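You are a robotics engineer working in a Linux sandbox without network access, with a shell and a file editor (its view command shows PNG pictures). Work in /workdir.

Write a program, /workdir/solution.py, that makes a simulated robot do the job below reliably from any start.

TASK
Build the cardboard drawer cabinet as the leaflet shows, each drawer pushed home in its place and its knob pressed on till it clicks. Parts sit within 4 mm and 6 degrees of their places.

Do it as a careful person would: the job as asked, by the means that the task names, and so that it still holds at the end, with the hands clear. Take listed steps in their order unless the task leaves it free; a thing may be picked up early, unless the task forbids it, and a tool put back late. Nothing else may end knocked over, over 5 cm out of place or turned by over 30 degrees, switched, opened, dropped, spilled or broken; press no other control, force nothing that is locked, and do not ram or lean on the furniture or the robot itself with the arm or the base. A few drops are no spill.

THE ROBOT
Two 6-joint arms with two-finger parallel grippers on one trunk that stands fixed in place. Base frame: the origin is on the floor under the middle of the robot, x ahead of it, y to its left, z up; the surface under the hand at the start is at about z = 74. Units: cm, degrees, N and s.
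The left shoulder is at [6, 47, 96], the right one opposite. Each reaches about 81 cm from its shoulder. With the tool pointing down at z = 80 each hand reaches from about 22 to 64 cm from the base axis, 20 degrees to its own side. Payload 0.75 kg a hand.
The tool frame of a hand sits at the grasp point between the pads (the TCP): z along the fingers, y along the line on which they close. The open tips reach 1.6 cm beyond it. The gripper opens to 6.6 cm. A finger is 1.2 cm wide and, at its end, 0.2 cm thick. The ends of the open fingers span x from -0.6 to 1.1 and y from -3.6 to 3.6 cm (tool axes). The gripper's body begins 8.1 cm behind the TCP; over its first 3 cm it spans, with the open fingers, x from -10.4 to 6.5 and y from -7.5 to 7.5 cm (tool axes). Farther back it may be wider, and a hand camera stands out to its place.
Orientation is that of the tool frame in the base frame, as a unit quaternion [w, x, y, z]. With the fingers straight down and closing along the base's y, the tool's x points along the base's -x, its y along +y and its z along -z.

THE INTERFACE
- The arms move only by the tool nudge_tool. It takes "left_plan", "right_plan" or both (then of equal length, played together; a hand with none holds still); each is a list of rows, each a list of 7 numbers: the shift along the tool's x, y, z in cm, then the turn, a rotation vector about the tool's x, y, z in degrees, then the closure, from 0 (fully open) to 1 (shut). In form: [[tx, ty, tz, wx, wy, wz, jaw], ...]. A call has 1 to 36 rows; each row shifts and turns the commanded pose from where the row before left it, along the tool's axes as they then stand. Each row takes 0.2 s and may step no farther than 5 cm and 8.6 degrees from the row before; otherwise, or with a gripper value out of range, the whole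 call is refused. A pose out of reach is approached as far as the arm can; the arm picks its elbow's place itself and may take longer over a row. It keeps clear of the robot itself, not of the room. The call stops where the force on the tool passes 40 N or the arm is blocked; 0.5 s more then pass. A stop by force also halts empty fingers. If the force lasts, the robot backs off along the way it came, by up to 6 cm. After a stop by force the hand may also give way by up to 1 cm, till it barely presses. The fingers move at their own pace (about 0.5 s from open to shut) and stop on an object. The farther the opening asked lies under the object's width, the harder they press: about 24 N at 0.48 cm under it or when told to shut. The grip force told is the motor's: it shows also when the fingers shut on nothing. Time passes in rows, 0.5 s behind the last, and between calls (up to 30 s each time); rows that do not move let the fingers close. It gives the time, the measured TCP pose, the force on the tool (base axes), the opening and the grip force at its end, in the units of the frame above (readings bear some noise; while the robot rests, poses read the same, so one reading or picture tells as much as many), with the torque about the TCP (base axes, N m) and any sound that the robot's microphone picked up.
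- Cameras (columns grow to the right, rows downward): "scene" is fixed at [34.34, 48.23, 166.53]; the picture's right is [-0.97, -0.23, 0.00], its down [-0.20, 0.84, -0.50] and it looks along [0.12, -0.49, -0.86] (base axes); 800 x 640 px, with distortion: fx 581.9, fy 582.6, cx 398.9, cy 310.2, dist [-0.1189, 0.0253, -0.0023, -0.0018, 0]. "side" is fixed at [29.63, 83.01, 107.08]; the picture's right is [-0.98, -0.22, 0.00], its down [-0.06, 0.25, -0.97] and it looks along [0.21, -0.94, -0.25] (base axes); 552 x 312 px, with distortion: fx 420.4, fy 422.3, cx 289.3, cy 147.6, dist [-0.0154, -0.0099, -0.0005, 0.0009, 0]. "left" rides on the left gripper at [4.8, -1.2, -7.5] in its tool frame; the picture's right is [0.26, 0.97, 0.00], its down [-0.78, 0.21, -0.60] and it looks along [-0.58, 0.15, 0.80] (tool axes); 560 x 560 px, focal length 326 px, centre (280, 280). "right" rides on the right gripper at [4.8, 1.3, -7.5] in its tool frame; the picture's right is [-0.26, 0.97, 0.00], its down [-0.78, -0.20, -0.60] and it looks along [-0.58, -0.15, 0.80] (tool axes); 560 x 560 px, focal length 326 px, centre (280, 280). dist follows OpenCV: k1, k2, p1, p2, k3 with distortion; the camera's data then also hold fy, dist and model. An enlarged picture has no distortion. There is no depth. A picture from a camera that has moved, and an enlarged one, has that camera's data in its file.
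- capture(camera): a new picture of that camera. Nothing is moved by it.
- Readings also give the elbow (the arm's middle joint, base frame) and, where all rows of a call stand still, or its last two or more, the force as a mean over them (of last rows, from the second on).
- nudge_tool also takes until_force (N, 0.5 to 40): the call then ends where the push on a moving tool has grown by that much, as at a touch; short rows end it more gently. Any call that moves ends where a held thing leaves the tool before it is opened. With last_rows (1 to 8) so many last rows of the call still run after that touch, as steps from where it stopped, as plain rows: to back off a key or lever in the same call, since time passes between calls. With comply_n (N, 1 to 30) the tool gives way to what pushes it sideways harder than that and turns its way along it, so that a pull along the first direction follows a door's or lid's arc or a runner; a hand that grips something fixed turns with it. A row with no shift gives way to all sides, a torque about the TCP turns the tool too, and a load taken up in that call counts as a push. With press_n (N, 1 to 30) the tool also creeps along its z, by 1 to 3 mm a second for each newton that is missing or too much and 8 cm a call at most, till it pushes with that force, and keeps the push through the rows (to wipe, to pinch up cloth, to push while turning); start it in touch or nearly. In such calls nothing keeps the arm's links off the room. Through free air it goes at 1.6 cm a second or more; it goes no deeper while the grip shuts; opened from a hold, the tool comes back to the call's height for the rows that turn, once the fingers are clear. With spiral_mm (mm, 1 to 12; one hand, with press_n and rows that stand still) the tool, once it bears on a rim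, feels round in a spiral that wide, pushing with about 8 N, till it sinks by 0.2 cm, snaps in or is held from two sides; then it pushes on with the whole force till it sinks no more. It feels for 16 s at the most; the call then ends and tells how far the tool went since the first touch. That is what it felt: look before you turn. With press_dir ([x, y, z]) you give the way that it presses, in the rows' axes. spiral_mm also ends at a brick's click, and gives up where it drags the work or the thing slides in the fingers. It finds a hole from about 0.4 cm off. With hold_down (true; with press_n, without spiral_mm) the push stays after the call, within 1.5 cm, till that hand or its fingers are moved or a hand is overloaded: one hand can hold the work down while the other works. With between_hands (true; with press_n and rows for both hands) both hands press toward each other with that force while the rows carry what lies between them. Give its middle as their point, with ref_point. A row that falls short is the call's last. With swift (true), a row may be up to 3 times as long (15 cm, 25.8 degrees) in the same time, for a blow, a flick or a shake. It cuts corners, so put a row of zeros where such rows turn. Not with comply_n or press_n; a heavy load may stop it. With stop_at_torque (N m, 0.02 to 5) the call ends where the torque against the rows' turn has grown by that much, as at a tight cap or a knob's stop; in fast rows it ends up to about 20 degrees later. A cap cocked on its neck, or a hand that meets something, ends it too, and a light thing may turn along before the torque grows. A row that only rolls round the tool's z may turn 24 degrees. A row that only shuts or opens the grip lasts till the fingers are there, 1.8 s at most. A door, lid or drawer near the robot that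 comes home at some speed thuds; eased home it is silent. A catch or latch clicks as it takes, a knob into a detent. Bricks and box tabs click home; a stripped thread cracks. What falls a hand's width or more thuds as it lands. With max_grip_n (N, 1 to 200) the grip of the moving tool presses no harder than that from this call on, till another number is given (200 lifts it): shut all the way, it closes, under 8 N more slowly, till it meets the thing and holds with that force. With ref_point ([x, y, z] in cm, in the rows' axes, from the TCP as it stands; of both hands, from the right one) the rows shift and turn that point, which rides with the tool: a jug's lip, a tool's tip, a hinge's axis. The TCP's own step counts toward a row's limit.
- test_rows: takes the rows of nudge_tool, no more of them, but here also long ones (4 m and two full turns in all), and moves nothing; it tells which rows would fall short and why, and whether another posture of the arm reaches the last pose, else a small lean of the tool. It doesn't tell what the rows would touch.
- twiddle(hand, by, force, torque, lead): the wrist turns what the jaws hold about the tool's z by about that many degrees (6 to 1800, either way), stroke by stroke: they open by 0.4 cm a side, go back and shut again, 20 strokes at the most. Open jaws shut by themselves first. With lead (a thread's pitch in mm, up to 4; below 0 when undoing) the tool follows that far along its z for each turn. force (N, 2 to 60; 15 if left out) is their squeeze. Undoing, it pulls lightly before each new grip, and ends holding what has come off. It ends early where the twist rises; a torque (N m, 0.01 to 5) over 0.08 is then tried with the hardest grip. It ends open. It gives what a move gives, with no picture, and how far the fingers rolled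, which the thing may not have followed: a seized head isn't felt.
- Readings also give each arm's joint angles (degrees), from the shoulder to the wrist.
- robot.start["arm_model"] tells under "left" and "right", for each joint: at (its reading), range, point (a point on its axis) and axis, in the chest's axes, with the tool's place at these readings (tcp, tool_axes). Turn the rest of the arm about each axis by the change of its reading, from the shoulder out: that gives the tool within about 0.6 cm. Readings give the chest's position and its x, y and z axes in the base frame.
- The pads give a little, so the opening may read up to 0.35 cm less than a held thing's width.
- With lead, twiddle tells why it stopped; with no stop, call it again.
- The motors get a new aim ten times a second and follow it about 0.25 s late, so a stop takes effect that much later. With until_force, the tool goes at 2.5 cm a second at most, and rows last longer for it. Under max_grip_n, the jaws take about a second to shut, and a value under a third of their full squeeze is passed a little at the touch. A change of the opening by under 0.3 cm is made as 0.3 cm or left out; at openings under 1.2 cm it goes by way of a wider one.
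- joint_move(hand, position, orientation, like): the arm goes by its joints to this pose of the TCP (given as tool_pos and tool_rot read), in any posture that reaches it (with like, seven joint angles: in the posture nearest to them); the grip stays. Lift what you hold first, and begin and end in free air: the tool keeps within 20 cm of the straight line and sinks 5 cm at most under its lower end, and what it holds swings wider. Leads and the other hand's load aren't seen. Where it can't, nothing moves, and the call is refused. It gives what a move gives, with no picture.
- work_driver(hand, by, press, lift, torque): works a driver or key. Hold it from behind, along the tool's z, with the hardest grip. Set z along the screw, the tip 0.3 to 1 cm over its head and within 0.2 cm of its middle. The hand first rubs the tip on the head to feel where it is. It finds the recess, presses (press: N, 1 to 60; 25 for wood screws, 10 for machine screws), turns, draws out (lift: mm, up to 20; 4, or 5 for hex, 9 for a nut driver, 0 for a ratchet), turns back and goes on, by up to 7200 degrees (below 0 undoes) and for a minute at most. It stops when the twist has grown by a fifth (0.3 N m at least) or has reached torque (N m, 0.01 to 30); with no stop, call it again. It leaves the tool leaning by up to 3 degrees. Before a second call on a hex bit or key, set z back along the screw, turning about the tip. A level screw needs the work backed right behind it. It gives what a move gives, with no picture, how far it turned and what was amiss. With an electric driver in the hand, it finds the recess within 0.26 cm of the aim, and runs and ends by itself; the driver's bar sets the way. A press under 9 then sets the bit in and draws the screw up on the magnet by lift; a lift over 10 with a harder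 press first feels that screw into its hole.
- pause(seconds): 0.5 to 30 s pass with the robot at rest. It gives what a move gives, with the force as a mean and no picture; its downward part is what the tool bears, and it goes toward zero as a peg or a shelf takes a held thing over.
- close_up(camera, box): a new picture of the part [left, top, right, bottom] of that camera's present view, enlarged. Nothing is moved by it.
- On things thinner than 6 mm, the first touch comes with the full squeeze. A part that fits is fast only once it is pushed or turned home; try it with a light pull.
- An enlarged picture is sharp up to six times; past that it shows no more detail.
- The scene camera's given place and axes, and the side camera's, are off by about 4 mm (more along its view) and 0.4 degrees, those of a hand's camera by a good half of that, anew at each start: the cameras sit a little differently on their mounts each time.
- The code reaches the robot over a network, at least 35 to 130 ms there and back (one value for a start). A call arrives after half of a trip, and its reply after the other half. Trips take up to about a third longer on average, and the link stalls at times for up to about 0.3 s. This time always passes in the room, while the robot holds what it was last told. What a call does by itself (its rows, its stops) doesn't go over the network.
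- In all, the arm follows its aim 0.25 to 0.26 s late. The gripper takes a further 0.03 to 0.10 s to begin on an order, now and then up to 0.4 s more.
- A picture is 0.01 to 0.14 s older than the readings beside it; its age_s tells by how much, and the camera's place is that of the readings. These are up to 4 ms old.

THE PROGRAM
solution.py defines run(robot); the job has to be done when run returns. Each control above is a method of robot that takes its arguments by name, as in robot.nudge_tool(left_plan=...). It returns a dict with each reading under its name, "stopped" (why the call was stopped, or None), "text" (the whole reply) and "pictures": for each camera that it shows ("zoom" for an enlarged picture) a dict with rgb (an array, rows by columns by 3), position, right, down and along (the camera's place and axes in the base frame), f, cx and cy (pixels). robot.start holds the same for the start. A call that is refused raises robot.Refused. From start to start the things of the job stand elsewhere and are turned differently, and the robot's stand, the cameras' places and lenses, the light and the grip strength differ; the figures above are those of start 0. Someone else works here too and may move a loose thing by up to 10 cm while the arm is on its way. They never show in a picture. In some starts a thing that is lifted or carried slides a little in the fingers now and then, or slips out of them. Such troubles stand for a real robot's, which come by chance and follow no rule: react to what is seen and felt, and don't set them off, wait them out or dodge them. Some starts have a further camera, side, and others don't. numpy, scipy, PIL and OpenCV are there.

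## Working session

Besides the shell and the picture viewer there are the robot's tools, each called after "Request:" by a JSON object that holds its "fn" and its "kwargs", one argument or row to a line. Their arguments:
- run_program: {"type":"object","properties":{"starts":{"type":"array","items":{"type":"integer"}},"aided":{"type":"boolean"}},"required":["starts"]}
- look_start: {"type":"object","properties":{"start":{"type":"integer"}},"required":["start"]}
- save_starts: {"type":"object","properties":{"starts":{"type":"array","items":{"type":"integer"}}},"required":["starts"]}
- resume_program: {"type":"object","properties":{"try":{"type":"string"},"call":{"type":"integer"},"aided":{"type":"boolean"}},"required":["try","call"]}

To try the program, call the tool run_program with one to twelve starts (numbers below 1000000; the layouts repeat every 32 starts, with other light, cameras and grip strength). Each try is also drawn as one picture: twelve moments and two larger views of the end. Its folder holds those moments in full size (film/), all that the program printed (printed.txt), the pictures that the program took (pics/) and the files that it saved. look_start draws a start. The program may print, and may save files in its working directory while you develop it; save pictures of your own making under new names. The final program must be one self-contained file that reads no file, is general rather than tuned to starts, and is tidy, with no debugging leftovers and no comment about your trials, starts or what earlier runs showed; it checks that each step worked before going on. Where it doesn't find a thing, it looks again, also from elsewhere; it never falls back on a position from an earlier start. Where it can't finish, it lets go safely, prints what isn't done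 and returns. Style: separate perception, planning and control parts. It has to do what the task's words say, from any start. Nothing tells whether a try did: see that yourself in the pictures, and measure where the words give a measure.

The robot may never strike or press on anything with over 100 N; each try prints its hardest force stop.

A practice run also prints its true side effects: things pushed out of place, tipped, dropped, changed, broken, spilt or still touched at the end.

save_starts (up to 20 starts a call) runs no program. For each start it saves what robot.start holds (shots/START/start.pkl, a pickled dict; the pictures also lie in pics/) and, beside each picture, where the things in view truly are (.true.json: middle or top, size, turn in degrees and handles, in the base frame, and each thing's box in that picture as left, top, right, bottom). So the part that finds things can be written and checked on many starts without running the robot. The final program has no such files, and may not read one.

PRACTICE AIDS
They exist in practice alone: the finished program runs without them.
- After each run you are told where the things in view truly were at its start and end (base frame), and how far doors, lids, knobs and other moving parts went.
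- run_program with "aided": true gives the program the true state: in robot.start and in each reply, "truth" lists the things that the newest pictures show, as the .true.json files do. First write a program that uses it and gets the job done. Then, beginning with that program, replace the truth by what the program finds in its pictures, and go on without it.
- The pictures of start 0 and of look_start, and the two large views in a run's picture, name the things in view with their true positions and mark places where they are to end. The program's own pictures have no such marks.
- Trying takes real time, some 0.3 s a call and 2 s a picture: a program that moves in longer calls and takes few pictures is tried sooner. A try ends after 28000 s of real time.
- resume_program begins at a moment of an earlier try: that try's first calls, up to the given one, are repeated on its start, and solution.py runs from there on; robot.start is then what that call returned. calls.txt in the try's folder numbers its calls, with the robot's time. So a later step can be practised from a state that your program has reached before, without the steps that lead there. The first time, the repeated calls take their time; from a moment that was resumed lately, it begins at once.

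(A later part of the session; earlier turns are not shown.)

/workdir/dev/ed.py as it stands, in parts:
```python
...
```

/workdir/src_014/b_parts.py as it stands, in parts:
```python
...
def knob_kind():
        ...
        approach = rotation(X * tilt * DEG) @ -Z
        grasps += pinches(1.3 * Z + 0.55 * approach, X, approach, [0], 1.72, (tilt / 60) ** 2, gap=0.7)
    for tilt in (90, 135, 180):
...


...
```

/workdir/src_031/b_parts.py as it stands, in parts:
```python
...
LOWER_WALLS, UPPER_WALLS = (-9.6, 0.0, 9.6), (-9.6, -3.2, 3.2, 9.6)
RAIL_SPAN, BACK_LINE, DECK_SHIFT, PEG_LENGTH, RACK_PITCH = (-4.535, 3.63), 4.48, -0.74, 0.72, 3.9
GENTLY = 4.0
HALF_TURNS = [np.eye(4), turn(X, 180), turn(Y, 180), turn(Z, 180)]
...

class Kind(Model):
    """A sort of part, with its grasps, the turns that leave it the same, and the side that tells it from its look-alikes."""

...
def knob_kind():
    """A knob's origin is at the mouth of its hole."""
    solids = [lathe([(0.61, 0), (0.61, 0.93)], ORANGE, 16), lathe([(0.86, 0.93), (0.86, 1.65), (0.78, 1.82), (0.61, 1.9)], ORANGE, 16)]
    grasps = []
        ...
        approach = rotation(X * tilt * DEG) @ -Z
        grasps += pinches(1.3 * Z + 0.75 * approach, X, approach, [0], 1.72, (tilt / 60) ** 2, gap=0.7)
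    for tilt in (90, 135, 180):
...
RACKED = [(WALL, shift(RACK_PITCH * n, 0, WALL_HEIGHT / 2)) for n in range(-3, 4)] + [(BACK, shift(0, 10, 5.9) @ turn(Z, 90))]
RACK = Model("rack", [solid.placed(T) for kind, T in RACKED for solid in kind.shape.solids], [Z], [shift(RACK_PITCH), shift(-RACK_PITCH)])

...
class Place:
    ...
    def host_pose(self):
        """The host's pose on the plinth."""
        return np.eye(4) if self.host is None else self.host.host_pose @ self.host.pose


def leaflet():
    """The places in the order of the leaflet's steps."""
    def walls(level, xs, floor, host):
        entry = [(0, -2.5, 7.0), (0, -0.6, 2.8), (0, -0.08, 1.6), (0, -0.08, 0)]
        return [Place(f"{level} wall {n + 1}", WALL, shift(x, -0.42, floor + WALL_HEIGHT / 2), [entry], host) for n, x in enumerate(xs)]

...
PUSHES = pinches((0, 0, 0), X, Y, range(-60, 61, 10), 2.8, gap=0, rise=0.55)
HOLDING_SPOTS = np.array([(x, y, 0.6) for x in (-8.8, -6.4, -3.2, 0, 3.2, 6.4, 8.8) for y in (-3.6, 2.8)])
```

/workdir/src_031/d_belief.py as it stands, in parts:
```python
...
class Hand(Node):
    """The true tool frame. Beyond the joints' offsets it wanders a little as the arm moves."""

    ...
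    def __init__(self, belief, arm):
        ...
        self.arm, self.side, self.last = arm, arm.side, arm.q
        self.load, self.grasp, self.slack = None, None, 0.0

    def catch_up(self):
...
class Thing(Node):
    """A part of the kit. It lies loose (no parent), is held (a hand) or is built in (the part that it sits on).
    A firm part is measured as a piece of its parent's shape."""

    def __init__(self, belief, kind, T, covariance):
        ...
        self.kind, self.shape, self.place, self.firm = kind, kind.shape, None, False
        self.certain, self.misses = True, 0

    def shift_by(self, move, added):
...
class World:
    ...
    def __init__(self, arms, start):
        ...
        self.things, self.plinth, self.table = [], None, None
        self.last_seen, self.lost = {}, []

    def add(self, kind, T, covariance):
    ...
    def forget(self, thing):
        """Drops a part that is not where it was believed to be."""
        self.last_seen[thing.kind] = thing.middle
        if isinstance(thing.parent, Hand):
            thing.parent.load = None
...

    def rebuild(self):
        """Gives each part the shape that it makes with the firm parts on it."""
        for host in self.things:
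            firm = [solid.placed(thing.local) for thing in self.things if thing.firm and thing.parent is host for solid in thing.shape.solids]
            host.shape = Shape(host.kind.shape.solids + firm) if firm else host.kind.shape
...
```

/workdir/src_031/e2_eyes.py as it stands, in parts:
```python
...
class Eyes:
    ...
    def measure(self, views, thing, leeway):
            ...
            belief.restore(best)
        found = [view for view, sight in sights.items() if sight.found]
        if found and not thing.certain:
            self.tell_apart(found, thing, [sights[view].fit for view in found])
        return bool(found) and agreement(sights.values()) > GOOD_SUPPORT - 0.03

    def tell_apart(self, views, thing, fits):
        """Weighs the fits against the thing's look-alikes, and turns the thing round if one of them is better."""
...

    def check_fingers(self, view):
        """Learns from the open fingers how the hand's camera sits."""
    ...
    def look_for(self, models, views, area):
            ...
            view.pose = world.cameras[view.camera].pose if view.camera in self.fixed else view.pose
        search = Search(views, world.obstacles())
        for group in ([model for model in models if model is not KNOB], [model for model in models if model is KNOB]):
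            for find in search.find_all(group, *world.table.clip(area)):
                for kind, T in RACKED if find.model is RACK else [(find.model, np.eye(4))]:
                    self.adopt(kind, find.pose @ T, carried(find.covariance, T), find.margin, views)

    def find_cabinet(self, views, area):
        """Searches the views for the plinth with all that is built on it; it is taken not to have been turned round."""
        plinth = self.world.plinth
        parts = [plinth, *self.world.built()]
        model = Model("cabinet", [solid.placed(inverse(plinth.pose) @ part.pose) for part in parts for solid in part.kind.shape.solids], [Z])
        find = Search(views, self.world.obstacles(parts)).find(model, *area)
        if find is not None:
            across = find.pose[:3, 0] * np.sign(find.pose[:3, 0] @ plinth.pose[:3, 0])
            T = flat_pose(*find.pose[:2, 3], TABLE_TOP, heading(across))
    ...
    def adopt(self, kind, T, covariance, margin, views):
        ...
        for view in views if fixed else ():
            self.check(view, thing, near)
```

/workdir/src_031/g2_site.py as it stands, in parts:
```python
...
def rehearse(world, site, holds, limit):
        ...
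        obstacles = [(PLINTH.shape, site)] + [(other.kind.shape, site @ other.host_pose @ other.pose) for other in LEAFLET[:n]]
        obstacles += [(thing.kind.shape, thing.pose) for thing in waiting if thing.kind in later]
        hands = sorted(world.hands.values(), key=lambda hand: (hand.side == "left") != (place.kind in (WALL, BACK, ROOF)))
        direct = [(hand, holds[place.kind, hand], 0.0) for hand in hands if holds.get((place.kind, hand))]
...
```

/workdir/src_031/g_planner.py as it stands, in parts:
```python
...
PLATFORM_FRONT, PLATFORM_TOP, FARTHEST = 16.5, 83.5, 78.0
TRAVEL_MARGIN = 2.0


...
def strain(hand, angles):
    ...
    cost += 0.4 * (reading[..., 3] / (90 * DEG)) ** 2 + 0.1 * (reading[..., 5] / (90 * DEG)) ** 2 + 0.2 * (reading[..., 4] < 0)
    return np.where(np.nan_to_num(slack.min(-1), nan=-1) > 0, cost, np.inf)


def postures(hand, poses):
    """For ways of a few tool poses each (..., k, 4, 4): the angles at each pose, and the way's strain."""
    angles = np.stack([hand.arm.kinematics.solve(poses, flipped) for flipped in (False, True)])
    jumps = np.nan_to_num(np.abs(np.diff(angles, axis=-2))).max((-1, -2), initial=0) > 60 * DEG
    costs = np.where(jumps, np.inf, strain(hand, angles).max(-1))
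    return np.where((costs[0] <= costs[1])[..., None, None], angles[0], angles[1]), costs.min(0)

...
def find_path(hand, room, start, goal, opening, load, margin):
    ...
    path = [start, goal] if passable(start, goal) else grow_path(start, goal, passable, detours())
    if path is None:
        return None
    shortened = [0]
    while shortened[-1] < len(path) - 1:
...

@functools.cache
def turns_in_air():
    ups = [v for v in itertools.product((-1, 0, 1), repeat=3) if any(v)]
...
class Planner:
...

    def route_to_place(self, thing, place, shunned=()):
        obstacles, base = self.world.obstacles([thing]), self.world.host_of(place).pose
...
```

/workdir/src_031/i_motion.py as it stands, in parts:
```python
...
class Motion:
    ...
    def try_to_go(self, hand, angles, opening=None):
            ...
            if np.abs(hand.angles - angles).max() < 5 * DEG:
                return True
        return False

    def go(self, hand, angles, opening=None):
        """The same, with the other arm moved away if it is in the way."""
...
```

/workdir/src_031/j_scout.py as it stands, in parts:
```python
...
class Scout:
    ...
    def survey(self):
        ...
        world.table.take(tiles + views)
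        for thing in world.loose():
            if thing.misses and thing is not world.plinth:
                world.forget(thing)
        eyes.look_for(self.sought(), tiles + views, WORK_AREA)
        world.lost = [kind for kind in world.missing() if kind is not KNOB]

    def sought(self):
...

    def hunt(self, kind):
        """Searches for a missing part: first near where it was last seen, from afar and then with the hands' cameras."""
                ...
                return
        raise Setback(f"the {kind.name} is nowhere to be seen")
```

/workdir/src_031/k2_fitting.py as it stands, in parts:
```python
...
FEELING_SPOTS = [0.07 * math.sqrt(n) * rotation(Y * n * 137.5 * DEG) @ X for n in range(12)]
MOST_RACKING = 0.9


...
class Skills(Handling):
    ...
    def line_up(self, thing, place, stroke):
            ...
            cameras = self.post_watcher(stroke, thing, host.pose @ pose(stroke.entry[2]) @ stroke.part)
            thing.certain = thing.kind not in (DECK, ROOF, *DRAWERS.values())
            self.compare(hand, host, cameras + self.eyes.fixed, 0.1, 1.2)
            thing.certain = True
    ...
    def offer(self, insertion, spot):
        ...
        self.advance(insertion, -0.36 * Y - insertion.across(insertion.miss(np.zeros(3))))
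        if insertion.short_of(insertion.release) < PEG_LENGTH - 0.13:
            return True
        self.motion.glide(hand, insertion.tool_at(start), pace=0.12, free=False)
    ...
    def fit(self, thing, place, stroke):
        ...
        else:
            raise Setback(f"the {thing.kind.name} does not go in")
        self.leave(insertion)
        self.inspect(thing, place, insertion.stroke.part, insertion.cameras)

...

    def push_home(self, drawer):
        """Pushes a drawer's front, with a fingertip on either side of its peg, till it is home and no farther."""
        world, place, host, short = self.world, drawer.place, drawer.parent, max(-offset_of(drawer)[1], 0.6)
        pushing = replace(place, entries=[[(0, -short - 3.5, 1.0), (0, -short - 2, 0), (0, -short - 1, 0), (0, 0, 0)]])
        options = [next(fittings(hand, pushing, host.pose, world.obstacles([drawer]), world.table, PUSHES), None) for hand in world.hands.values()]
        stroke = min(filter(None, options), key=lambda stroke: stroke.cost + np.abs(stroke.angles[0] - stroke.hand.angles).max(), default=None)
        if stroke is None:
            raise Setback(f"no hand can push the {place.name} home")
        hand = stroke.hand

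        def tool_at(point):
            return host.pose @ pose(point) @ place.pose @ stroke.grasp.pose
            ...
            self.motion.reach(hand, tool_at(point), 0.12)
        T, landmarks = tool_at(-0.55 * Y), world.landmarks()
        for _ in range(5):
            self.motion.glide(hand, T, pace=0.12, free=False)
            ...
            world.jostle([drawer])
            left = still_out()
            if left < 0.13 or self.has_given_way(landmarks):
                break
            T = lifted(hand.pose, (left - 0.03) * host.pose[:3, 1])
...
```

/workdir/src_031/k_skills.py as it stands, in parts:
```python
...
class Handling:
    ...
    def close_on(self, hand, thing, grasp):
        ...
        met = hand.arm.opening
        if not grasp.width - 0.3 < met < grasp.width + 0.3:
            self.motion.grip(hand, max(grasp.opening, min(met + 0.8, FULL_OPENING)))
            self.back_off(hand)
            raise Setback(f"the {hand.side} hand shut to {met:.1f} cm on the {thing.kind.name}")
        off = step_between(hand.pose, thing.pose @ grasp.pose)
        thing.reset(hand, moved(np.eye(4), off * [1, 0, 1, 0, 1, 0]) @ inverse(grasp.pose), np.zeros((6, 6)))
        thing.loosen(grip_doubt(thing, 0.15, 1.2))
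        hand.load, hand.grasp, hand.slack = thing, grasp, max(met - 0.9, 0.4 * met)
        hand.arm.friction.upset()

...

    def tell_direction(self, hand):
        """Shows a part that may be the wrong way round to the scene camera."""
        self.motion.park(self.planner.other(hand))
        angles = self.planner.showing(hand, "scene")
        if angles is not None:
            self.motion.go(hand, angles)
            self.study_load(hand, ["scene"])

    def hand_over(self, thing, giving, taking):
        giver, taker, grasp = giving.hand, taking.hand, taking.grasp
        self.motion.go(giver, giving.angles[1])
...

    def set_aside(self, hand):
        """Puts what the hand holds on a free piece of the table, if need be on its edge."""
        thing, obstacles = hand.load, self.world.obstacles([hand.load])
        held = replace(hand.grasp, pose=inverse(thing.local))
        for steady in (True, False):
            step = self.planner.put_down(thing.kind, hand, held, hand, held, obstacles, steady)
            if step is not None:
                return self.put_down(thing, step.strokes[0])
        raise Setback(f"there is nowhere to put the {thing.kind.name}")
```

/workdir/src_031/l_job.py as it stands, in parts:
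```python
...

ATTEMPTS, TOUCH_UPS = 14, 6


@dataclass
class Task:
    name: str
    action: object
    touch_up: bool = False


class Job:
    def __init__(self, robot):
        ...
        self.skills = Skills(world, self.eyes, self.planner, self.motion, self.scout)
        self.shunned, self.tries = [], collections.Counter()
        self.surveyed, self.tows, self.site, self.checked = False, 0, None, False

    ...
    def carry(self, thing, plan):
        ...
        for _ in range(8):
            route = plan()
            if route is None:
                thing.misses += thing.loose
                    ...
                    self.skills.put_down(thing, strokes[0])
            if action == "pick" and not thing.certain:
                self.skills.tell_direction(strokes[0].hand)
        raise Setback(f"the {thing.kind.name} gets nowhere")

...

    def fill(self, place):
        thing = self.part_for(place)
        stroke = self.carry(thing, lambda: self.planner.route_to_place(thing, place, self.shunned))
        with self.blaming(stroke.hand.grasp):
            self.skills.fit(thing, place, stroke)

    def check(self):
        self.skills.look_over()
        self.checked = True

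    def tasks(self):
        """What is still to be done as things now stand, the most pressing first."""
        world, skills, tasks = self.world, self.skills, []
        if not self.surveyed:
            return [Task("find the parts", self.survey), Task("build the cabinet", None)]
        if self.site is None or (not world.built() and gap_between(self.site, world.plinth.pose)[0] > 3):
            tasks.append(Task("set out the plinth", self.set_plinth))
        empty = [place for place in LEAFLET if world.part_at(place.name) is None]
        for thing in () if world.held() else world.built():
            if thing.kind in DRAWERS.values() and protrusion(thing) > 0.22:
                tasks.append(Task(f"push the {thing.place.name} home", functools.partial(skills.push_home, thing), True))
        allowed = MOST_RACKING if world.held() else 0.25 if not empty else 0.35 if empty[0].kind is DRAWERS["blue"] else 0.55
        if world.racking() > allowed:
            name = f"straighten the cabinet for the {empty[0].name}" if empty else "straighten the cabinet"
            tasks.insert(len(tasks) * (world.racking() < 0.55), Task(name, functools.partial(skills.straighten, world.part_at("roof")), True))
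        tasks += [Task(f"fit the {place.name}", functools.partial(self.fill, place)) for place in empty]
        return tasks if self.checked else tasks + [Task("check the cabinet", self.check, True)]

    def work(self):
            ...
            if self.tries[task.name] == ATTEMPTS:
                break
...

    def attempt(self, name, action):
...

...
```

```bash
cd /workdir; cat > /tmp/e1.py <<'EOF'
import sys; sys.path.insert(0,'dev')
from ed import *
# ---- A
sub('b_parts.py','''class Kind(Model):''','''class Rack(Model):
    """Panels as they stand in their holders; each slot is a kind with its pose."""

    def __init__(self, slots, lookalikes=()):
        super().__init__("rack", [solid.placed(T) for kind, T in slots for solid in kind.shape.solids], [Z], lookalikes)
        self.slots = slots


class Kind(Model):''')
sub('b_parts.py','''RACK = Model("rack", [solid.placed(T) for kind, T in RACKED for solid in kind.shape.solids], [Z], [shift(RACK_PITCH), shift(-RACK_PITCH)])''',
 '''RACK = Rack(RACKED, [shift(RACK_PITCH), shift(-RACK_PITCH)])''')
sub('d_belief.py','''    A firm part is measured as a piece of its parent's shape."""''','''    A firm part is measured as a piece of its parent's shape. Misses are looks in a row, and fumbles are grips, that did not find it."""''')
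sub('d_belief.py','''        self.certain, self.misses = True, 0
''','''        self.certain, self.slot, self.misses, self.fumbles = True, None, 0, 0
''')
sub('d_belief.py','''        self.last_seen, self.lost = {}, []
''','''        self.last_seen, self.lost, self.phantoms = {}, [], []
''')
sub('d_belief.py','''        """Drops a part that is not where it was believed to be."""
        self.last_seen[thing.kind] = thing.middle
''','''        """Drops a part that is not where it was believed to be. What only looks like it there is a phantom."""
        self.last_seen[thing.kind] = thing.middle
        if thing.fumbles > 1:
            self.phantoms.append((thing.shape, thing.pose))
''')
sub('e2_eyes.py','''        search = Search(views, world.obstacles())
''','''        search = Search(views, world.obstacles() + world.phantoms)
''')
sub('e2_eyes.py','''                for kind, T in RACKED if find.model is RACK else [(find.model, np.eye(4))]:
                    self.adopt(kind, find.pose @ T, carried(find.covariance, T), find.margin, views)
''','''                for kind, T in RACKED if find.model is RACK else [(find.model, np.eye(4))]:
                    thing = self.adopt(kind, find.pose @ T, carried(find.covariance, T), find.margin, views)
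                    thing.slot = (kind, T) if find.model is RACK else None

    def find_rack(self, panels, views, area):
        """Searches the views for all of the panels at once, as they stand in their holders."""
        find = Search(views, self.world.obstacles(panels) + self.world.phantoms).find(Rack([panel.slot for panel in panels]), *area)
        for panel in panels if find is not None else ():
            T = find.pose @ panel.slot[1]
            panel.reset(None, T, resting_doubt(panel.kind, T, 0.4, 1.5, 0.2, 1.0))
''')
sub('e2_eyes.py','''            self.check(view, thing, near)
''','''            self.check(view, thing, near)
        return thing
''')
sub('j_scout.py','''        for thing in world.loose():
            if thing.misses and thing is not world.plinth:
                self.visit(thing.middle)
                if thing.misses > 1:
                    world.forget(thing)
''','''        if any(thing.misses and thing.slot for thing in world.loose()):
            self.find_rack()
        for thing in world.loose():
            if (thing.misses or thing.fumbles > 1) and thing is not world.plinth:
                self.visit(thing.middle)
                if max(thing.misses, thing.fumbles) > 1:
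                    world.forget(thing)
''')
sub('j_scout.py','''    def hunt(self, kind):''','''    def find_rack(self):
        """Looks whether the tray with the rack has been moved, and what lies on it."""
        panels = [thing for thing in self.world.loose() if thing.slot]
        middle = np.mean([panel.middle for panel in panels], axis=0)
        self.clear_view()
        area = np.clip(middle[:2] + [[-18], [18]], *WORK_AREA)
        tiles = self.eyes.overview(["scene"], area)
        misses = [min(panel.misses, 1) for panel in panels]
        views = self.visit(middle)
        self.eyes.find_rack(panels, tiles + views, area)
        for panel, count in zip(panels, misses):
            panel.misses = count

    def hunt(self, kind):''')
sub('j_scout.py','''        raise Setback(f"the {kind.name} is nowhere to be seen")''','''        world.phantoms.clear()
        raise Setback(f"the {kind.name} is nowhere to be seen")''')
sub('k_skills.py','''        if not grasp.width - 0.3 < met < grasp.width + 0.3:
''','''        if not grasp.width - 0.3 < met < grasp.width + 0.3:
            if thing.loose:
                thing.misses, thing.fumbles = 1, thing.fumbles + (met < 0.1)
''')
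sub('k_skills.py','''        thing.loosen(grip_doubt(thing, 0.15, 1.2))
''','''        thing.loosen(grip_doubt(thing, 0.15, 1.2))
        thing.slot, thing.fumbles = None, 0
''')
# ---- B
sub('g_planner.py','''TRAVEL_MARGIN = 2.0
''','''TRAVEL_MARGIN, MOTOR_END, MOTOR_ROOM = 2.0, np.array([-9.2, 0, -11.0]), 4.3
''')
sub('g_planner.py','''    return np.where(np.nan_to_num(slack.min(-1), nan=-1) > 0, cost, np.inf)
''','''    for barred in hand.barred:
        cost = np.where(np.abs(angles - barred).max(-1) < 7 * DEG, np.inf, cost)
    return np.where(np.nan_to_num(slack.min(-1), nan=-1) > 0, cost, np.inf)
''')
sub('g_planner.py','''the angles at each pose, and the way's strain."""
''','''the angles at each pose, and the way's strain.
    The robot keeps the gripper's motor well away from its stand."""
''')
sub('g_planner.py','''    costs = np.where(jumps, np.inf, strain(hand, angles).max(-1))
''','''    motor = poses[..., :3, :3] @ MOTOR_END + poses[..., :3, 3]
    cramped = np.maximum(motor[..., 0] - PLATFORM_FRONT, motor[..., 2] - PLATFORM_TOP).min(-1) < MOTOR_ROOM
    costs = np.where(jumps | cramped, np.inf, strain(hand, angles).max(-1))
''')
sub('d_belief.py','''Beyond the joints' offsets it wanders a little as the arm moves."""''','''Beyond the joints' offsets it wanders a little as the arm moves. Barred are postures that the arm would not take."""''')
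sub('d_belief.py','''        self.load, self.grasp, self.slack = None, None, 0.0
''','''        self.load, self.grasp, self.slack, self.barred = None, None, 0.0, []
''')
sub('i_motion.py','''            if path is None:
                break
''','''            if path is None:
                return False
''')
sub('i_motion.py','''                return True
        return False
''','''                return True
        hand.barred.append(angles)
        return False
''')
# ---- E
sub('e2_eyes.py','''        found = [view for view, sight in sights.items() if sight.found]
        if found and not thing.certain:
            self.tell_apart(found, thing, [sights[view].fit for view in found])
        return bool(found) and agreement(sights.values()) > GOOD_SUPPORT - 0.03
''','''        found = any(sight.found for sight in sights.values())
        if found and not thing.certain and self.tell_apart(thing, {view: sight.fit for view, sight in sights.items() if sight.fit.support > 0.18}):
            sights = {view: self.check(view, thing) for view in sights}
        return found and agreement(sights.values()) > GOOD_SUPPORT - 0.03
''')
cut('e2_eyes.py','    def tell_apart(','    def check_fingers(','''    def tell_apart(self, thing, fits):
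        """Weighs the fits in some views against the thing's look-alikes; returns whether it took one of these to be better.
        Only its underside tells for sure which way round the roof is."""
        kind, shape, leads = thing.kind, thing.shape, 0.0
        doubt = carried(spread(0.15, 1.5), pose(-shape.middle))
        for view, fit in fits.items():
            blockers = in_the_way(shape, fit.pose, self.blockers(self.restamp(view), thing))
            merits = np.array([fit_shape(view, shape, fit.pose @ move, doubt, blockers).merit for move in [np.eye(4), *kind.lookalikes]])
            leads += merits[1:] - merits[0]
        clear = min(1.1 * shape.radius, 7.0)
        shown = kind is not ROOF or any(unit(inverse(fit.pose)[:3, 3]) @ kind.telling > 0.2 for fit in fits.values())
        thing.certain = shown and abs(max(leads)) > clear
        if max(leads) > 0.6 * clear:
            thing.shift_by(kind.lookalikes[np.argmax(leads)], doubt)
        return max(leads) > 0.6 * clear

''')
cut('k_skills.py','    def tell_direction(','    def hand_over(','''    def tell_direction(self, hand):
        """Shows a part that may be the wrong way round to the fixed cameras, till it is clear."""
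        self.motion.park(self.planner.other(hand))
        for camera in self.eyes.fixed:
            angles = None if hand.load.certain else self.planner.showing(hand, camera)
            if angles is not None:
                self.motion.go(hand, angles)
                self.study_load(hand, [camera])

''')
sub('k2_fitting.py','''            thing.certain = thing.kind not in (DECK, ROOF, *DRAWERS.values())
''','''            thing.certain = thing.certain if thing.kind is ROOF else thing.kind in (WALL, BACK, KNOB)
''')
sub('k2_fitting.py','''        else:
            raise Setback(f"the {thing.kind.name} does not go in")
''','''        else:
            thing.certain = thing.kind not in (DECK, ROOF)
            raise Setback(f"the {thing.kind.name} does not go in")
''')
sub('l_job.py','''            route = plan()
''','''            if not (thing.loose or thing.certain):
                self.skills.tell_direction(thing.parent)
            route = plan()
''')
sub('l_job.py','''            if action == "pick" and not thing.certain:
                self.skills.tell_direction(strokes[0].hand)
''','')
# ---- G
sub('b_parts.py','''[lathe([(0.61, 0), (0.61, 0.93)], ORANGE, 16), lathe([(0.86, 0.93), (0.86, 1.65), (0.78, 1.82), (0.61, 1.9)], ORANGE, 16)]''',
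'''[lathe([(0.625, 0), (0.625, 0.93)], ORANGE, 16), lathe([(0.88, 0.93), (0.88, 1.65), (0.8, 1.82), (0.625, KNOB_LENGTH)], ORANGE, 16)]''')
sub('b_parts.py','''1.3 * Z + 0.75 * approach''','''1.3 * Z + 0.55 * approach''')
sub('b_parts.py','''RAIL_SPAN, BACK_LINE, DECK_SHIFT, PEG_LENGTH, RACK_PITCH = (-4.535, 3.63), 4.48, -0.74, 0.72, 3.9
''','''RAIL_SPAN, BACK_LINE, DECK_SHIFT, RACK_PITCH = (-4.535, 3.63), 4.48, -0.74, 3.9
PEG_LENGTH, KNOB_LENGTH = 0.72, 1.9
''')
sub('k2_fitting.py','''        if insertion.short_of(insertion.release) < PEG_LENGTH - 0.13:
''','''        centred = np.linalg.norm(insertion.across(insertion.miss(np.zeros(3)))) < 0.13
        if insertion.short_of(insertion.release) < PEG_LENGTH - (0.05 if centred else 0.13):
''')
EOF
python /tmp/e1.py; grep -n "adopt\|tell_apart\|tell_direction\|fixed" dev/hooks.py | head; sed -n 1,30p dev/t23.py; ls runs/031_start16 | head -50 | tr '\n' ' '
```

```text
105:    for n in ('pick','tow','hand_over','put_down','fit','tell_direction','push_home','straighten','set_aside'): trace(M.Skills,n)
120:    adopt=M.Eyes.adopt
121:    def adopt2(self,kind,T,cov,margin,views):
122:        log('  found',kind.name,M.apply(T,kind.shape.middle).round(1),'margin %.0f'%margin); return adopt(self,kind,T,cov,margin,views)
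123:    M.Eyes.adopt=adopt2
import sys,glob,time,math
sys.path.insert(0,'/workdir/dev'); sys.path.insert(0,'/workdir/src')
import l_job as M, numpy as np, hooks, cv2
class R: pass
def ck(run,pat,i=0):
    fs=sorted(glob.glob('/workdir/runs/%s/ck_%s*.pkl'%(run,pat)),key=lambda s:int(s.split('_')[-1][:-4]))
    return hooks.load(M,R(),fs[i])[0]
if __name__=='__main__':
  for run,pat in [a.split(':') for a in sys.argv[1:]]:
    job=ck(run,pat); w=job.world; P=w.plinth
    S=M.sites(w); d=[]
    for T in S:
        if len(d)<40 and not any(a<2.5 and b<12 for a,b in (M.gap_between(T,o) for o in d)): d.append(T)
    print(run,'at',P.pose[:2,3],round(M.heading(P.pose[:3,0])),'cost %.0f'%M.rehearse(w,P.pose,200),len(S),len(d))
    for T in d[:9]:
        r=job.planner.route_to_rest(P,T,most=1)
        print('   ',T[:2,3],round(M.heading(T[:3,0])),'%.0f'%M.rehearse(w,T,200),hooks.describe(r))
    im=np.repeat((w.table.bare*200).astype(np.uint8)[...,None],3,2)
    for t in w.things: im[w.table.footprint(t.shape,t.pose),2]=255; im[w.table.footprint(t.shape,t.pose),1]=0
    cv2.imwrite('v/tab_%s.png'%run,cv2.resize(im[::-1,::-1],None,fx=2,fy=2,interpolation=0))
calls.txt ck_back_70.pkl ck_blue_drawer_535.pkl ck_deck_251.pkl ck_find_parts_0.pkl ck_green_drawer_608.pkl ck_green_drawer_659.pkl ck_lower_wall_1_120.pkl ck_lower_wall_2_157.pkl ck_lower_wall_3_196.pkl ck_push_blue_drawer_home_582.pkl ck_push_green_drawer_home_711.pkl ck_push_red_drawer_home_768.pkl ck_push_yellow_drawer_home_854.pkl ck_red_drawer_711.pkl ck_roof_475.pkl ck_set_out_plinth_33.pkl ck_set_out_plinth_44.pkl ck_upper_wall_1_309.pkl ck_upper_wall_2_344.pkl ck_upper_wall_3_380.pkl ck_upper_wall_4_421.pkl ck_white_drawer_1001.pkl ck_white_drawer_1006.pkl ck_white_drawer_882.pkl ck_white_drawer_885.pkl ck_white_drawer_905.pkl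 ck_white_drawer_954.pkl ck_yellow_drawer_798.pkl film film.png log.txt m moves.txt o pics printed.txt settle.txt solution.py 
```

```bash
cd /workdir; cat > /tmp/e2.py <<'EOF'
import sys; sys.path.insert(0,'dev')
from ed import *
sub('j_scout.py','''"""Looks whether the tray with the rack has been moved, and what lies on it."""''','''"""Looks for the rack anew, for its tray may have been moved."""''')
# ---- D
sub('b_parts.py','''        return np.eye(4) if self.host is None else self.host.host_pose @ self.host.pose
''','''        return np.eye(4) if self.host is None else self.host.host_pose @ self.host.pose

    @functools.cached_property
    def sweep(self):
        """Points (the host's axes) that the part passes in free air on its way in."""
        shifts = np.concatenate([np.linspace(a, b, 4) for a, b in itertools.pairwise(self.entries[0][:3])])
        return (apply(self.pose, self.kind.points) + shifts[:, None]).reshape(-1, 3)
''')
sub('b_parts.py','''HOLDING_SPOTS =''','''KNOB_PUSHES = pinches((0, -KNOB_LENGTH, 0), X, Y, range(-50, 51, 10), 0.0, gap=0, by_corner=True)
APRONS = [Shape([box((-11, 11), (-depth, -5), (0, 0.1), DARK)]) for depth in (26, 18)]
HOLDING_SPOTS =''')
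sub('g_planner.py','''@functools.cache
def turns_in_air():''','''def touched(things, balls):
    return [thing for thing in things if Room([(thing.kind.shape, thing.pose)], None).clearance(balls) < 0.1]


def in_the_way_in(things, place, base):
    """Those of the things that a part would brush on its way into its place on a host at base."""
    return touched(things, np.pad(apply(base, place.sweep), ((0, 0), (0, 1)), constant_values=0.7))


@functools.cache
def turns_in_air():''')
sub('g_planner.py','''    def route_to_place(self,''','''    def hindrances(self, thing, place, grasps=None):
        """The loose parts that are in the thing's way into its place, or in the hand's way if they leave it no other."""
        world, base = self.world, self.world.host_of(place).pose
        loose = [other for other in world.loose() if other not in (thing, world.plinth)]

        def best(without):
            obstacles = world.obstacles([thing, *world.firm_on(thing), *without])
            strokes = (next(fittings(hand, place, base, obstacles, world.table, grasps), None) for hand in self.hands)
            return min(filter(None, strokes), key=lambda stroke: stroke.cost, default=None)

        if (found := in_the_way_in(loose, place, base)) or best([]) or (stroke := best(loose)) is None:
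            return found
        return touched(loose, arm_balls(stroke.hand, stroke.angles, stroke.grasp.opening).reshape(-1, 4))

    def aside(self, kind, hand, grasp, obstacles):
        """The best way to put a part down, or None: if it can be, not before the cabinet and not on its edge."""
        aprons = [[(apron, self.world.plinth.pose)] for apron in APRONS if self.world.built()]
        options = ((steady, apron) for steady in (True, False) for apron in [*aprons, []])
        return next(filter(None, (self.put_down(kind, hand, grasp, hand, grasp, obstacles + apron, steady) for steady, apron in options)), None)

    def route_to_place(self,''')
sub('d_belief.py','''    def rebuild(self):''','''    def firm_on(self, host):
        return [thing for thing in self.things if thing.firm and thing.parent is host]

    def rebuild(self):''')
sub('d_belief.py','''for thing in self.things if thing.firm and thing.parent is host for solid in thing.shape.solids]''','''for thing in self.firm_on(host) for solid in thing.shape.solids]''')
cut('k_skills.py','    def set_aside(',None,'''    def set_aside(self, hand):
        """Puts what the hand holds on a free piece of the table."""
        thing = hand.load
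        step = self.planner.aside(thing.kind, hand, replace(hand.grasp, pose=inverse(thing.local)), self.world.obstacles([thing]))
        if step is None:
            raise Setback(f"there is nowhere to put the {thing.kind.name}")
        self.put_down(thing, step.strokes[0])

    def clear_way(self, thing, place, grasps=None):
        """Moves aside the loose parts that hinder the thing's way into its place."""
        world = self.world
        for other in self.planner.hindrances(thing, place, grasps):
            self.empty_hands()
            strokes = [stroke for hand in world.hands.values() for stroke in itertools.islice(picks(hand, other.kind, other.pose, world.obstacles([other]), world.table), 1)]
            if not strokes:
                other.misses += 1
                raise Setback(f"the {other.kind.name} cannot be taken out of the way")
            stroke = min(strokes, key=lambda stroke: stroke.cost)
            self.pick(other, stroke)
            self.set_aside(stroke.hand)
''')
sub('g2_site.py','''        obstacles += [(thing.kind.shape, thing.pose) for thing in waiting if thing.kind in later]
''','''        left = [thing for thing in waiting if thing.kind in later]
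        obstacles += [(thing.kind.shape, thing.pose) for thing in left]
        total += 6.0 * len(in_the_way_in(left, place, site @ place.host_pose))
''')
# ---- F
cut('k2_fitting.py','    def push_home(','        hand = stroke.hand\n\n        def tool_at','''    def push_home(self, drawer):
        """Pushes a drawer on its knob, or with a fingertip on either side of its peg, till it is home and no farther."""
        world, place, host, short = self.world, drawer.place, drawer.parent, max(-offset_of(drawer)[1], 0.6)
        pushing = replace(place, entries=[[(0, -short - 3.5, 1.0), (0, -short - 2, 0), (0, -short - 1, 0), (0, 0, 0)]])
        grasps = KNOB_PUSHES if world.firm_on(drawer) else PUSHES
        self.clear_way(drawer, pushing, grasps)
        options = [next(fittings(hand, pushing, host.pose, world.obstacles([drawer, *world.firm_on(drawer)]), world.table, grasps), None) for hand in world.hands.values()]
        stroke = min(filter(None, options), key=lambda stroke: stroke.cost + np.abs(stroke.angles[0] - stroke.hand.angles).max(), default=None)
        if stroke is None:
            raise Setback(f"no hand can push the {place.name} home")
''')
sub('k2_fitting.py','''        T, landmarks = tool_at(-0.55 * Y), world.landmarks()
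''','''        T, landmarks, left = tool_at(-0.55 * Y), world.landmarks(), math.inf
''')
sub('k2_fitting.py','''            left = still_out()
            if left < 0.13 or self.has_given_way(landmarks):
''','''            left, before = still_out(), left
            if left < 0.15 or before - 0.04 < left < HOME or self.has_given_way(landmarks):
''')
sub('k2_fitting.py','''MOST_RACKING = 0.9
''','''MOST_RACKING, HOME = 0.9, 0.27
''')
# ---- C
cut('l_job.py','    def fill(self','    def wind_up(','''    def fill(self, place):
        host = self.world.host_of(place)
        if place.kind is KNOB and protrusion(host) > 1.0:
            self.skills.empty_hands()
            self.skills.push_home(host)
        thing = self.part_for(place)
        self.skills.clear_way(thing, place)
        stroke = self.carry(thing, lambda: self.planner.route_to_place(thing, place, self.shunned))
        with self.blaming(stroke.hand.grasp):
            self.skills.fit(thing, place, stroke)
        self.touch_ups.clear()

    def check(self):
        self.skills.look_over()
        self.checked = True
        del self.touch_ups[CHECK]

    def tasks(self):
        """What is still to be done as things now stand, the most pressing first."""
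        world, skills, tasks = self.world, self.skills, []
        if not self.surveyed:
            return [Task("find the parts", self.survey), Task("build the cabinet", None)]
        if self.site is None or (not world.built() and gap_between(self.site, world.plinth.pose)[0] > 3):
            tasks.append(Task("set out the plinth", self.set_plinth))
        empty = [place for place in LEAFLET if world.part_at(place.name) is None]
        patience = 3 if empty else 6
        if not (empty or self.checked):
            tasks.append(Task(CHECK, self.check, patience))
        if world.racking() > (MOST_RACKING if world.held() else 0.25 if not empty else 0.35 if empty[0].kind is DRAWERS["blue"] else 0.55):
            tasks.append(Task("straighten the cabinet", functools.partial(skills.straighten, world.part_at("roof")), 6))
        for thing in () if world.held() else world.built():
            if thing.kind in DRAWERS.values() and protrusion(thing) > HOME:
                tasks.append(Task(f"push the {thing.place.name} home", functools.partial(skills.push_home, thing), patience))
        return tasks + [Task(f"fit the {place.name}", functools.partial(self.fill, place)) for place in empty]

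    def work(self):
        """Does one task after the other. A touch-up that keeps failing is left till another part is in; any other task that does ends the work."""
        while task := next((task for task in self.tasks() if task.patience is None or self.touch_ups[task.name] < task.patience), None):
            if task.patience is None and self.tries[task.name] == ATTEMPTS:
                break
            (self.tries if task.patience is None else self.touch_ups)[task.name] += 1
            self.attempt(task.name, task.action)

    def attempt(self, name, action):
        self.checked = False
        try:
            if self.surveyed:
                self.scout.make_sure()
            action()
        except (Setback, self.link.robot.Refused) as setback:
            print(f"Could not {name} this time: {setback}")

''')
sub('l_job.py','''ATTEMPTS, TOUCH_UPS = 14, 6


@dataclass
class Task:
    name: str
    action: object
    touch_up: bool = False
''','''ATTEMPTS, CHECK = 14, "check the cabinet"


@dataclass
class Task:
    """A piece of the work; a touch-up has a patience, the most tries in a row."""

    name: str
    action: object
    patience: int = None
''')
sub('l_job.py','''        self.shunned, self.tries = [], collections.Counter()
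''','''        self.shunned, self.tries, self.touch_ups = [], collections.Counter(), collections.Counter()
''')
EOF
python /tmp/e2.py; sed -n 60,175p dev/hooks.py | cut -c1-240
```

```text
                if time.time()-S['t0']>S.get('limit',1e9): raise Done
                r=f(**k); S['calls']+=1; S['reply']=r; S['t']=r.get('time_s',S['t'])
                if r.get('pictures'): S['truth']=r.get('truth'); S['pic']=list(r['pictures'].values())[0]
                return r
            return g
        setattr(robot,nm,wrap(getattr(robot,nm)))
    def shoot2(self,camera,*a,**k):
        v=shoot(self,camera,*a,**k)
        if v is not None: S['n']+=1; v.n=S['n']; v.items=[]; v.pic=S['pic']; v.call=S['calls']; overlay(M,v,[],'o/%03d.jpg'%v.n)
        return v
    def sight2(self,view,thing,*a,**k):
        T0,sl=self.world.belief.relative(self.world.cameras[view.camera],thing); D=self.world.belief.doubt(sl)
        t=time.time(); s=sight(self,view,thing,*a,**k); d=M.step_between(T0@M.pose(thing.shape.middle),s.fit.pose@M.pose(thing.shape.middle))
        name=thing.place.name if thing.place else thing.kind.name
        if s.in_view or not thing.loose: log('   #%d %s %s%s%s s%.2f n%d c%.2f'%(view.n,view.camera,name,'(held)' if isinstance(thing.parent,M.Hand) else '',' wide' if a and a[0] is not None else '',s.fit.support,s.fit.count,s.colour),'ok' 
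        if s.in_view:
            bl=M.in_the_way(thing.shape,T0,self.blockers(view,thing))
            view.items.append((M.outline_of(view,thing.shape,s.fit.pose,bl,count=1000,spacing=4).pixels,(255,0,255) if s.found else (0,0,255)))
            overlay(M,view,view.items,'o/%03d.jpg'%view.n)
            if S.get('keep'): pickle.dump(dict(pic=view.pic,camera=view.camera,gains=view.gains,pose=view.pose,solids=[x.__dict__ for x in thing.shape.solids],T=T0,D=D,bl=[([x.__dict__ for x in b.solids],T) for b,T in bl],name=name),open('o
        return s
    def accept2(self,*a,**k):
        s=accept(self,*a,**k)
        if s>25: log('      surprise %.0f'%s)
        return s
    def send2(self,poses,**k):
        q0=self.q; send(self,poses,**k); r=S['reply']; S['t']=r['time_s']; self.command=self.kinematics.nearest(self.aim,self.q)
        if S.get('q') is not None: print(S['calls'],self.side,'err0',(q0-S['q'])/M.DEG,'err',(self.q-S['q'])/M.DEG,'cmd',(self.command-S['q'])/M.DEG,'sense',self.sense.round(),file=open('settle.txt','a'))
        print(S['calls'],self.side,'n',len(poses),'q',(self.q/M.DEG).round(1),'dq',((self.q-q0)/M.DEG).round(1),'lead',((self.command-self.q)/M.DEG).round(1),'at',self.read[:3,3].round(1),'F',r[self.side+'_ft_force'],file=open('moves.txt','
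        extra=[l for l in r['text'].split('\n') if l and not l.startswith(('time_s','left_','right_','left joints','right joints','chest','stops so far','stopped in'))]
        if r['stopped'] or extra: log('   t=%.0f'%r['time_s'],self.side,'STOP' if r['stopped'] else '',r['stopped'] or '',' | '.join(extra)[:300])
        return r
    def settle2(self,q,within,W,*a,**k):
        S['q']=q; c=S['calls']; m0=np.linalg.norm(W@self.kinematics.jacobian(q)@(q-self.q)); m=settle(self,q,within,W,*a,**k)
        S['q']=None; log('    settle %.2f -> %.2f in %d'%(m0,m,S['calls']-c)); return m
    M.Eyes.shoot,M.Eyes.sight,M.Eyes.accept,M.Arm.send,M.Arm.settle=shoot2,sight2,accept2,send2,settle2
    def trace(cls,name,after=None,indent=' '):
        f=getattr(cls,name,None)
        if f is None: return
        def g(self,*a,**k):
            log('%s%s'%(indent,name),*[x.name if hasattr(x,'name') else x.side if hasattr(x,'side') else x.kind.name if hasattr(x,'kind') else '' for x in a],'t=%.0f call=%d real=%.0f'%(S['t'],S['calls'],time.time()-S['t0']))
            r=f(self,*a,**k)
            if after: after(self,r,*a)
            return r
        setattr(cls,name,g)
    for n in ('pick','tow','hand_over','put_down','fit','tell_direction','push_home','straighten','set_aside'): trace(M.Skills,n)
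    trace(M.Skills,'post_watcher',lambda s,r,*a:log('    watcher',r,s.world.cameras[r[0]].pose[:3,3].round()),'  ')
    for n in ('hunt','visit','calibrate','find_cabinet'): trace(M.Scout,n)
    trace(M.Skills,'close_on',lambda s,r,h,t,g:log('    shut %.2f of %.2f off'%(h.arm.opening,g.width),(t.local@g.pose)[:3,3]),'  ')
    trace(M.Skills,'inspect',lambda s,r,t,*a:log('    built at',t.local[:3,3]),'  ')
    measure=M.Eyes.measure
    def measure2(self,views,thing,leeway):
        S['m']=S.get('m',0)+1
        if views: save(M,robot,(self,views,thing,leeway),'m/%03d_%s_%d.pkl'%(views[0].n,thing.kind.name.replace(' ','_'),S['m']))
        return measure(self,views,thing,leeway)
    M.Eyes.measure=measure2; os.makedirs('m',exist_ok=True)
    route=M.Planner.route
    def route2(self,*a,**k):
        t=time.time(); r=route(self,*a,**k); log('  route',describe(r),'%.1fs'%(time.time()-t)); return r
    M.Planner.route=route2
    adopt=M.Eyes.adopt
    def adopt2(self,kind,T,cov,margin,views):
        log('  found',kind.name,M.apply(T,kind.shape.middle).round(1),'margin %.0f'%margin); return adopt(self,kind,T,cov,margin,views)
    M.Eyes.adopt=adopt2
    init=M.Setback.__init__
    def init2(self,*a): log('!! SETBACK',*a,'t=%.0f call=%d'%(S['t'],S['calls'])); init(self,*a)
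    M.Setback.__init__=init2
    attempt=M.Job.attempt
    def attempt2(self,name,action):
        short=name.replace('fit the ','').replace(' the ',' ')
        if short in S.get('stop',()) or self.tries[name]>=S['patience']: raise Done
        log('==',short,'t=%.0f call=%d real=%.0f'%(S['t'],S['calls'],time.time()-S['t0']))
        save(M,robot,(self,S['calls'],S['n']),'ck_%s_%d.pkl'%(short.replace(' ','_'),S['calls']))
        try: return attempt(self,name,action)
        finally:
            truth_report(M); log('  BELIEF',' '.join('%s%s'%(t.place.name.replace(' drawer',''),M.offset_of(t)) for t in self.world.built() if not t.firm))
    M.Job.attempt=attempt2
    bear=M.Arm.bear
    def bear2(self,q,tq):
        bear(self,q,tq); r=S['reply']; log('    bear',self.side,'lead',(tq/M.STIFFNESS/M.DEG).round(1),'moved',M.apply(self.read,M.FINGERTIP)-M.apply(self.kinematics.tool(q),M.FINGERTIP),'turned',(M.step_between(self.kinematics.tool(q),self
    M.Arm.bear=bear2
    advance=M.Skills.advance
    def advance2(self,ins,*p):
        S['adv',ins.place.name]=S.get(('adv',ins.place.name),0)+1
        if S['adv',ins.place.name]>S['advances']: raise Done
        log('   advance from',(M.inverse(ins.host.pose)@ins.thing.pose-ins.stroke.part)@np.append(ins.front,1),'call=%d'%S['calls']); advance(self,ins,*p)
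        log('   advanced to',(M.inverse(ins.host.pose)@ins.thing.pose-ins.stroke.part)@np.append(ins.front,1),'turn',(M.step_between(ins.stroke.part,M.inverse(ins.host.pose)@ins.thing.pose)[3:]/M.DEG).round(1),'short %.2f'%ins.short_of(ins.
    M.Skills.advance=advance2
    return S
def run(M,robot,resume=None,stop=(),keep=False,then=None,patience=6,advances=16,limit=1e9):
    S['limit']=limit; install(M,robot); S['patience']=patience; S['advances']=advances; S['stop']=stop; S['keep']=keep
    try:
        if resume:
            job,S['calls'],S['n']=load(M,robot,resume)
            if not hasattr(job.link,'arms'): job.link.arms={s:h.arm for s,h in job.world.hands.items()}
            job.link.read_at=-10
            if then: return then(job)
            job.work(); job.wind_up()
        else: M.run(robot)
    except Done: pass
    except Exception: log(traceback.format_exc()); print(traceback.format_exc()[-600:])
    log('END t=%.0f calls=%d real=%.0f'%(S['t'],S['calls'],time.time()-S['t0']))
```

```bash
cd /workdir; python - <<'EOF'
import sys; sys.path.insert(0,'dev')
from ed import *
sub('/workdir/dev/hooks.py',"self.tries[name]>=S['patience']","self.tries[name]>S['patience']")
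sub('/workdir/dev/hooks.py',"'straighten','set_aside'): trace","'straighten','set_aside','clear_way'): trace")
sub('/workdir/dev/hooks.py',"'calibrate','find_cabinet'): trace","'calibrate','find_cabinet','find_rack'): trace")
sub('/workdir/dev/hooks.py',"""            job.link.read_at=-10
""","""            job.link.read_at=-10; upgrade(M,job)
""")
open('dev/hooks.py','a').write('''
def upgrade(M,job):
    import collections
    w=job.world
    job.__dict__.setdefault('touch_ups',collections.Counter()); w.__dict__.setdefault('phantoms',[])
    for h in w.hands.values(): h.__dict__.setdefault('barred',[])
    for t in w.belief.members:
        if isinstance(t,M.Thing): t.__dict__.setdefault('slot',None); t.__dict__.setdefault('fumbles',0)
    return job
''')
sub('/workdir/dev/t23.py',"return hooks.load(M,R(),fs[i])[0]","return hooks.upgrade(M,hooks.load(M,R(),fs[i])[0])")
EOF
cat > dev/t27.py <<'EOF'
from t23 import *
for run in sys.argv[1:]:
  for pat in ('blue_drawer','green_drawer','red_drawer'):
    try: job=ck(run,pat)
    except Exception as e: print(run,pat,e); continue
    w=job.world; place=next(p for p in M.LEAFLET if p.name==pat.replace('_',' '))
    thing=(w.loose(place.kind)+[None])[0]
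    if thing is None: continue
    t=time.time(); h=job.planner.hindrances(thing,place); print(run,pat,'site',w.plinth.pose[:2,3].round(),round(M.heading(w.plinth.pose[:3,0])),[x.kind.name for x in h],'%.1fs'%(time.time()-t))
    for o in h:
        st=[s for hand in w.hands.values() for s in M.itertools.islice(M.picks(hand,o.kind,o.pose,w.obstacles([o]),w.table),1)]
        for s in st:
            t=time.time(); step=job.planner.aside(o.kind,s.hand,s.grasp,w.obstacles([o]))
            print('   ',s.hand.side,'%.1f'%s.cost,o.middle.round(1),'->',None if step is None else (M.apply(step.strokes[0].part,o.shape.middle).round(1),M.apply(M.inverse(w.plinth.pose)@step.strokes[0].part,o.shape.middle).round(1),round(step.cost,1)),'%.1fs'%(time.time()-t))
EOF
cd dev; OMP_NUM_THREADS=1 python t27.py 031_start16 031_start14 031_start12 031_start15 031_start3 031_start0 031_start17 031_start19 031_start20
```

```text
031_start16 blue_drawer site [50. -2.] -90 [] 0.0s
031_start16 green_drawer site [50. -2.] -90 ['white drawer'] 0.0s
    left 3.3 [ 39.5 -12.5  76.6] -> (array([34. , 47. , 78.6]), array([-49. , -15.6,   4.5]), np.float64(1.7)) 0.0s
    right 4.9 [ 39.5 -12.5  76.6] -> (array([ 48. , -54.5,  76.5]), array([52.6, -2.1,  2.6]), np.float64(8.1)) 0.0s
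031_start16 red_drawer site [50. -2.] -90 [] 0.0s
031_start14 blue_drawer site [48. -3.] -100 [] 0.0s
031_start14 green_drawer site [48. -3.] -100 [] 0.0s
031_start14 red_drawer site [48. -3.] -100 [] 0.0s
031_start12 blue_drawer site [48. -3.] -99 [] 0.0s
031_start12 green_drawer site [48. -3.] -99 [] 0.0s
031_start12 red_drawer site [49. -3.] -99 [] 0.0s
031_start15 blue_drawer site [50. -2.] -90 [] 0.0s
031_start15 green_drawer site [50. -2.] -90 ['white drawer'] 0.0s
    left 0.9 [ 33.  -13.1  76.5] -> (array([33. , 47. , 78.6]), array([-49.1, -16.9,   4.6]), np.float64(1.3)) 0.0s
    right 4.0 [ 33.  -13.1  76.5] -> (array([ 61.5, -54.5,  76.5]), array([52.3, 11.9,  2.6]), np.float64(8.0)) 0.0s
031_start15 red_drawer site [50. -2.] -90 [] 0.0s
031_start3 blue_drawer site [48. -3.] -101 [] 0.0s
031_start3 green_drawer site [48. -3.] -101 ['white drawer'] 0.0s
    left 1.2 [ 35.6 -14.4  77.2] -> (array([35.5, 47. , 78.6]), array([-46.9, -21.7,   4.5]), np.float64(1.3)) 0.0s
    right 1.5 [ 35.6 -14.4  77.2] -> (array([ 60. , -13.5,  78.6]), array([ 7.9, 13.7,  4.6]), np.float64(2.0)) 0.1s
031_start3 red_drawer site [48. -3.] -101 [] 0.0s
031_start0 blue_drawer site [50. -2.] -90 [] 0.0s
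031_start0 green_drawer site [50. -2.] -90 [] 0.0s
031_start0 red_drawer site [50. -2.] -90 [] 0.0s
031_start17 blue_drawer site [50. -6.] -90 [] 0.0s
031_start17 green_drawer site [50. -6.] -90 [] 0.0s
031_start17 red_drawer site [50. -6.] -90 [] 0.0s
031_start19 blue_drawer site [50. -7.] -90 [] 0.0s
031_start19 green_drawer site [50. -7.] -90 [] 0.0s
031_start19 red_drawer site [50. -7.] -90 [] 0.0s
031_start20 blue_drawer site [48. -3.] -90 [] 0.0s
031_start20 green_drawer site [48. -3.] -90 [] 0.0s
031_start20 red_drawer site [48. -3.] -90 [] 0.0s
```

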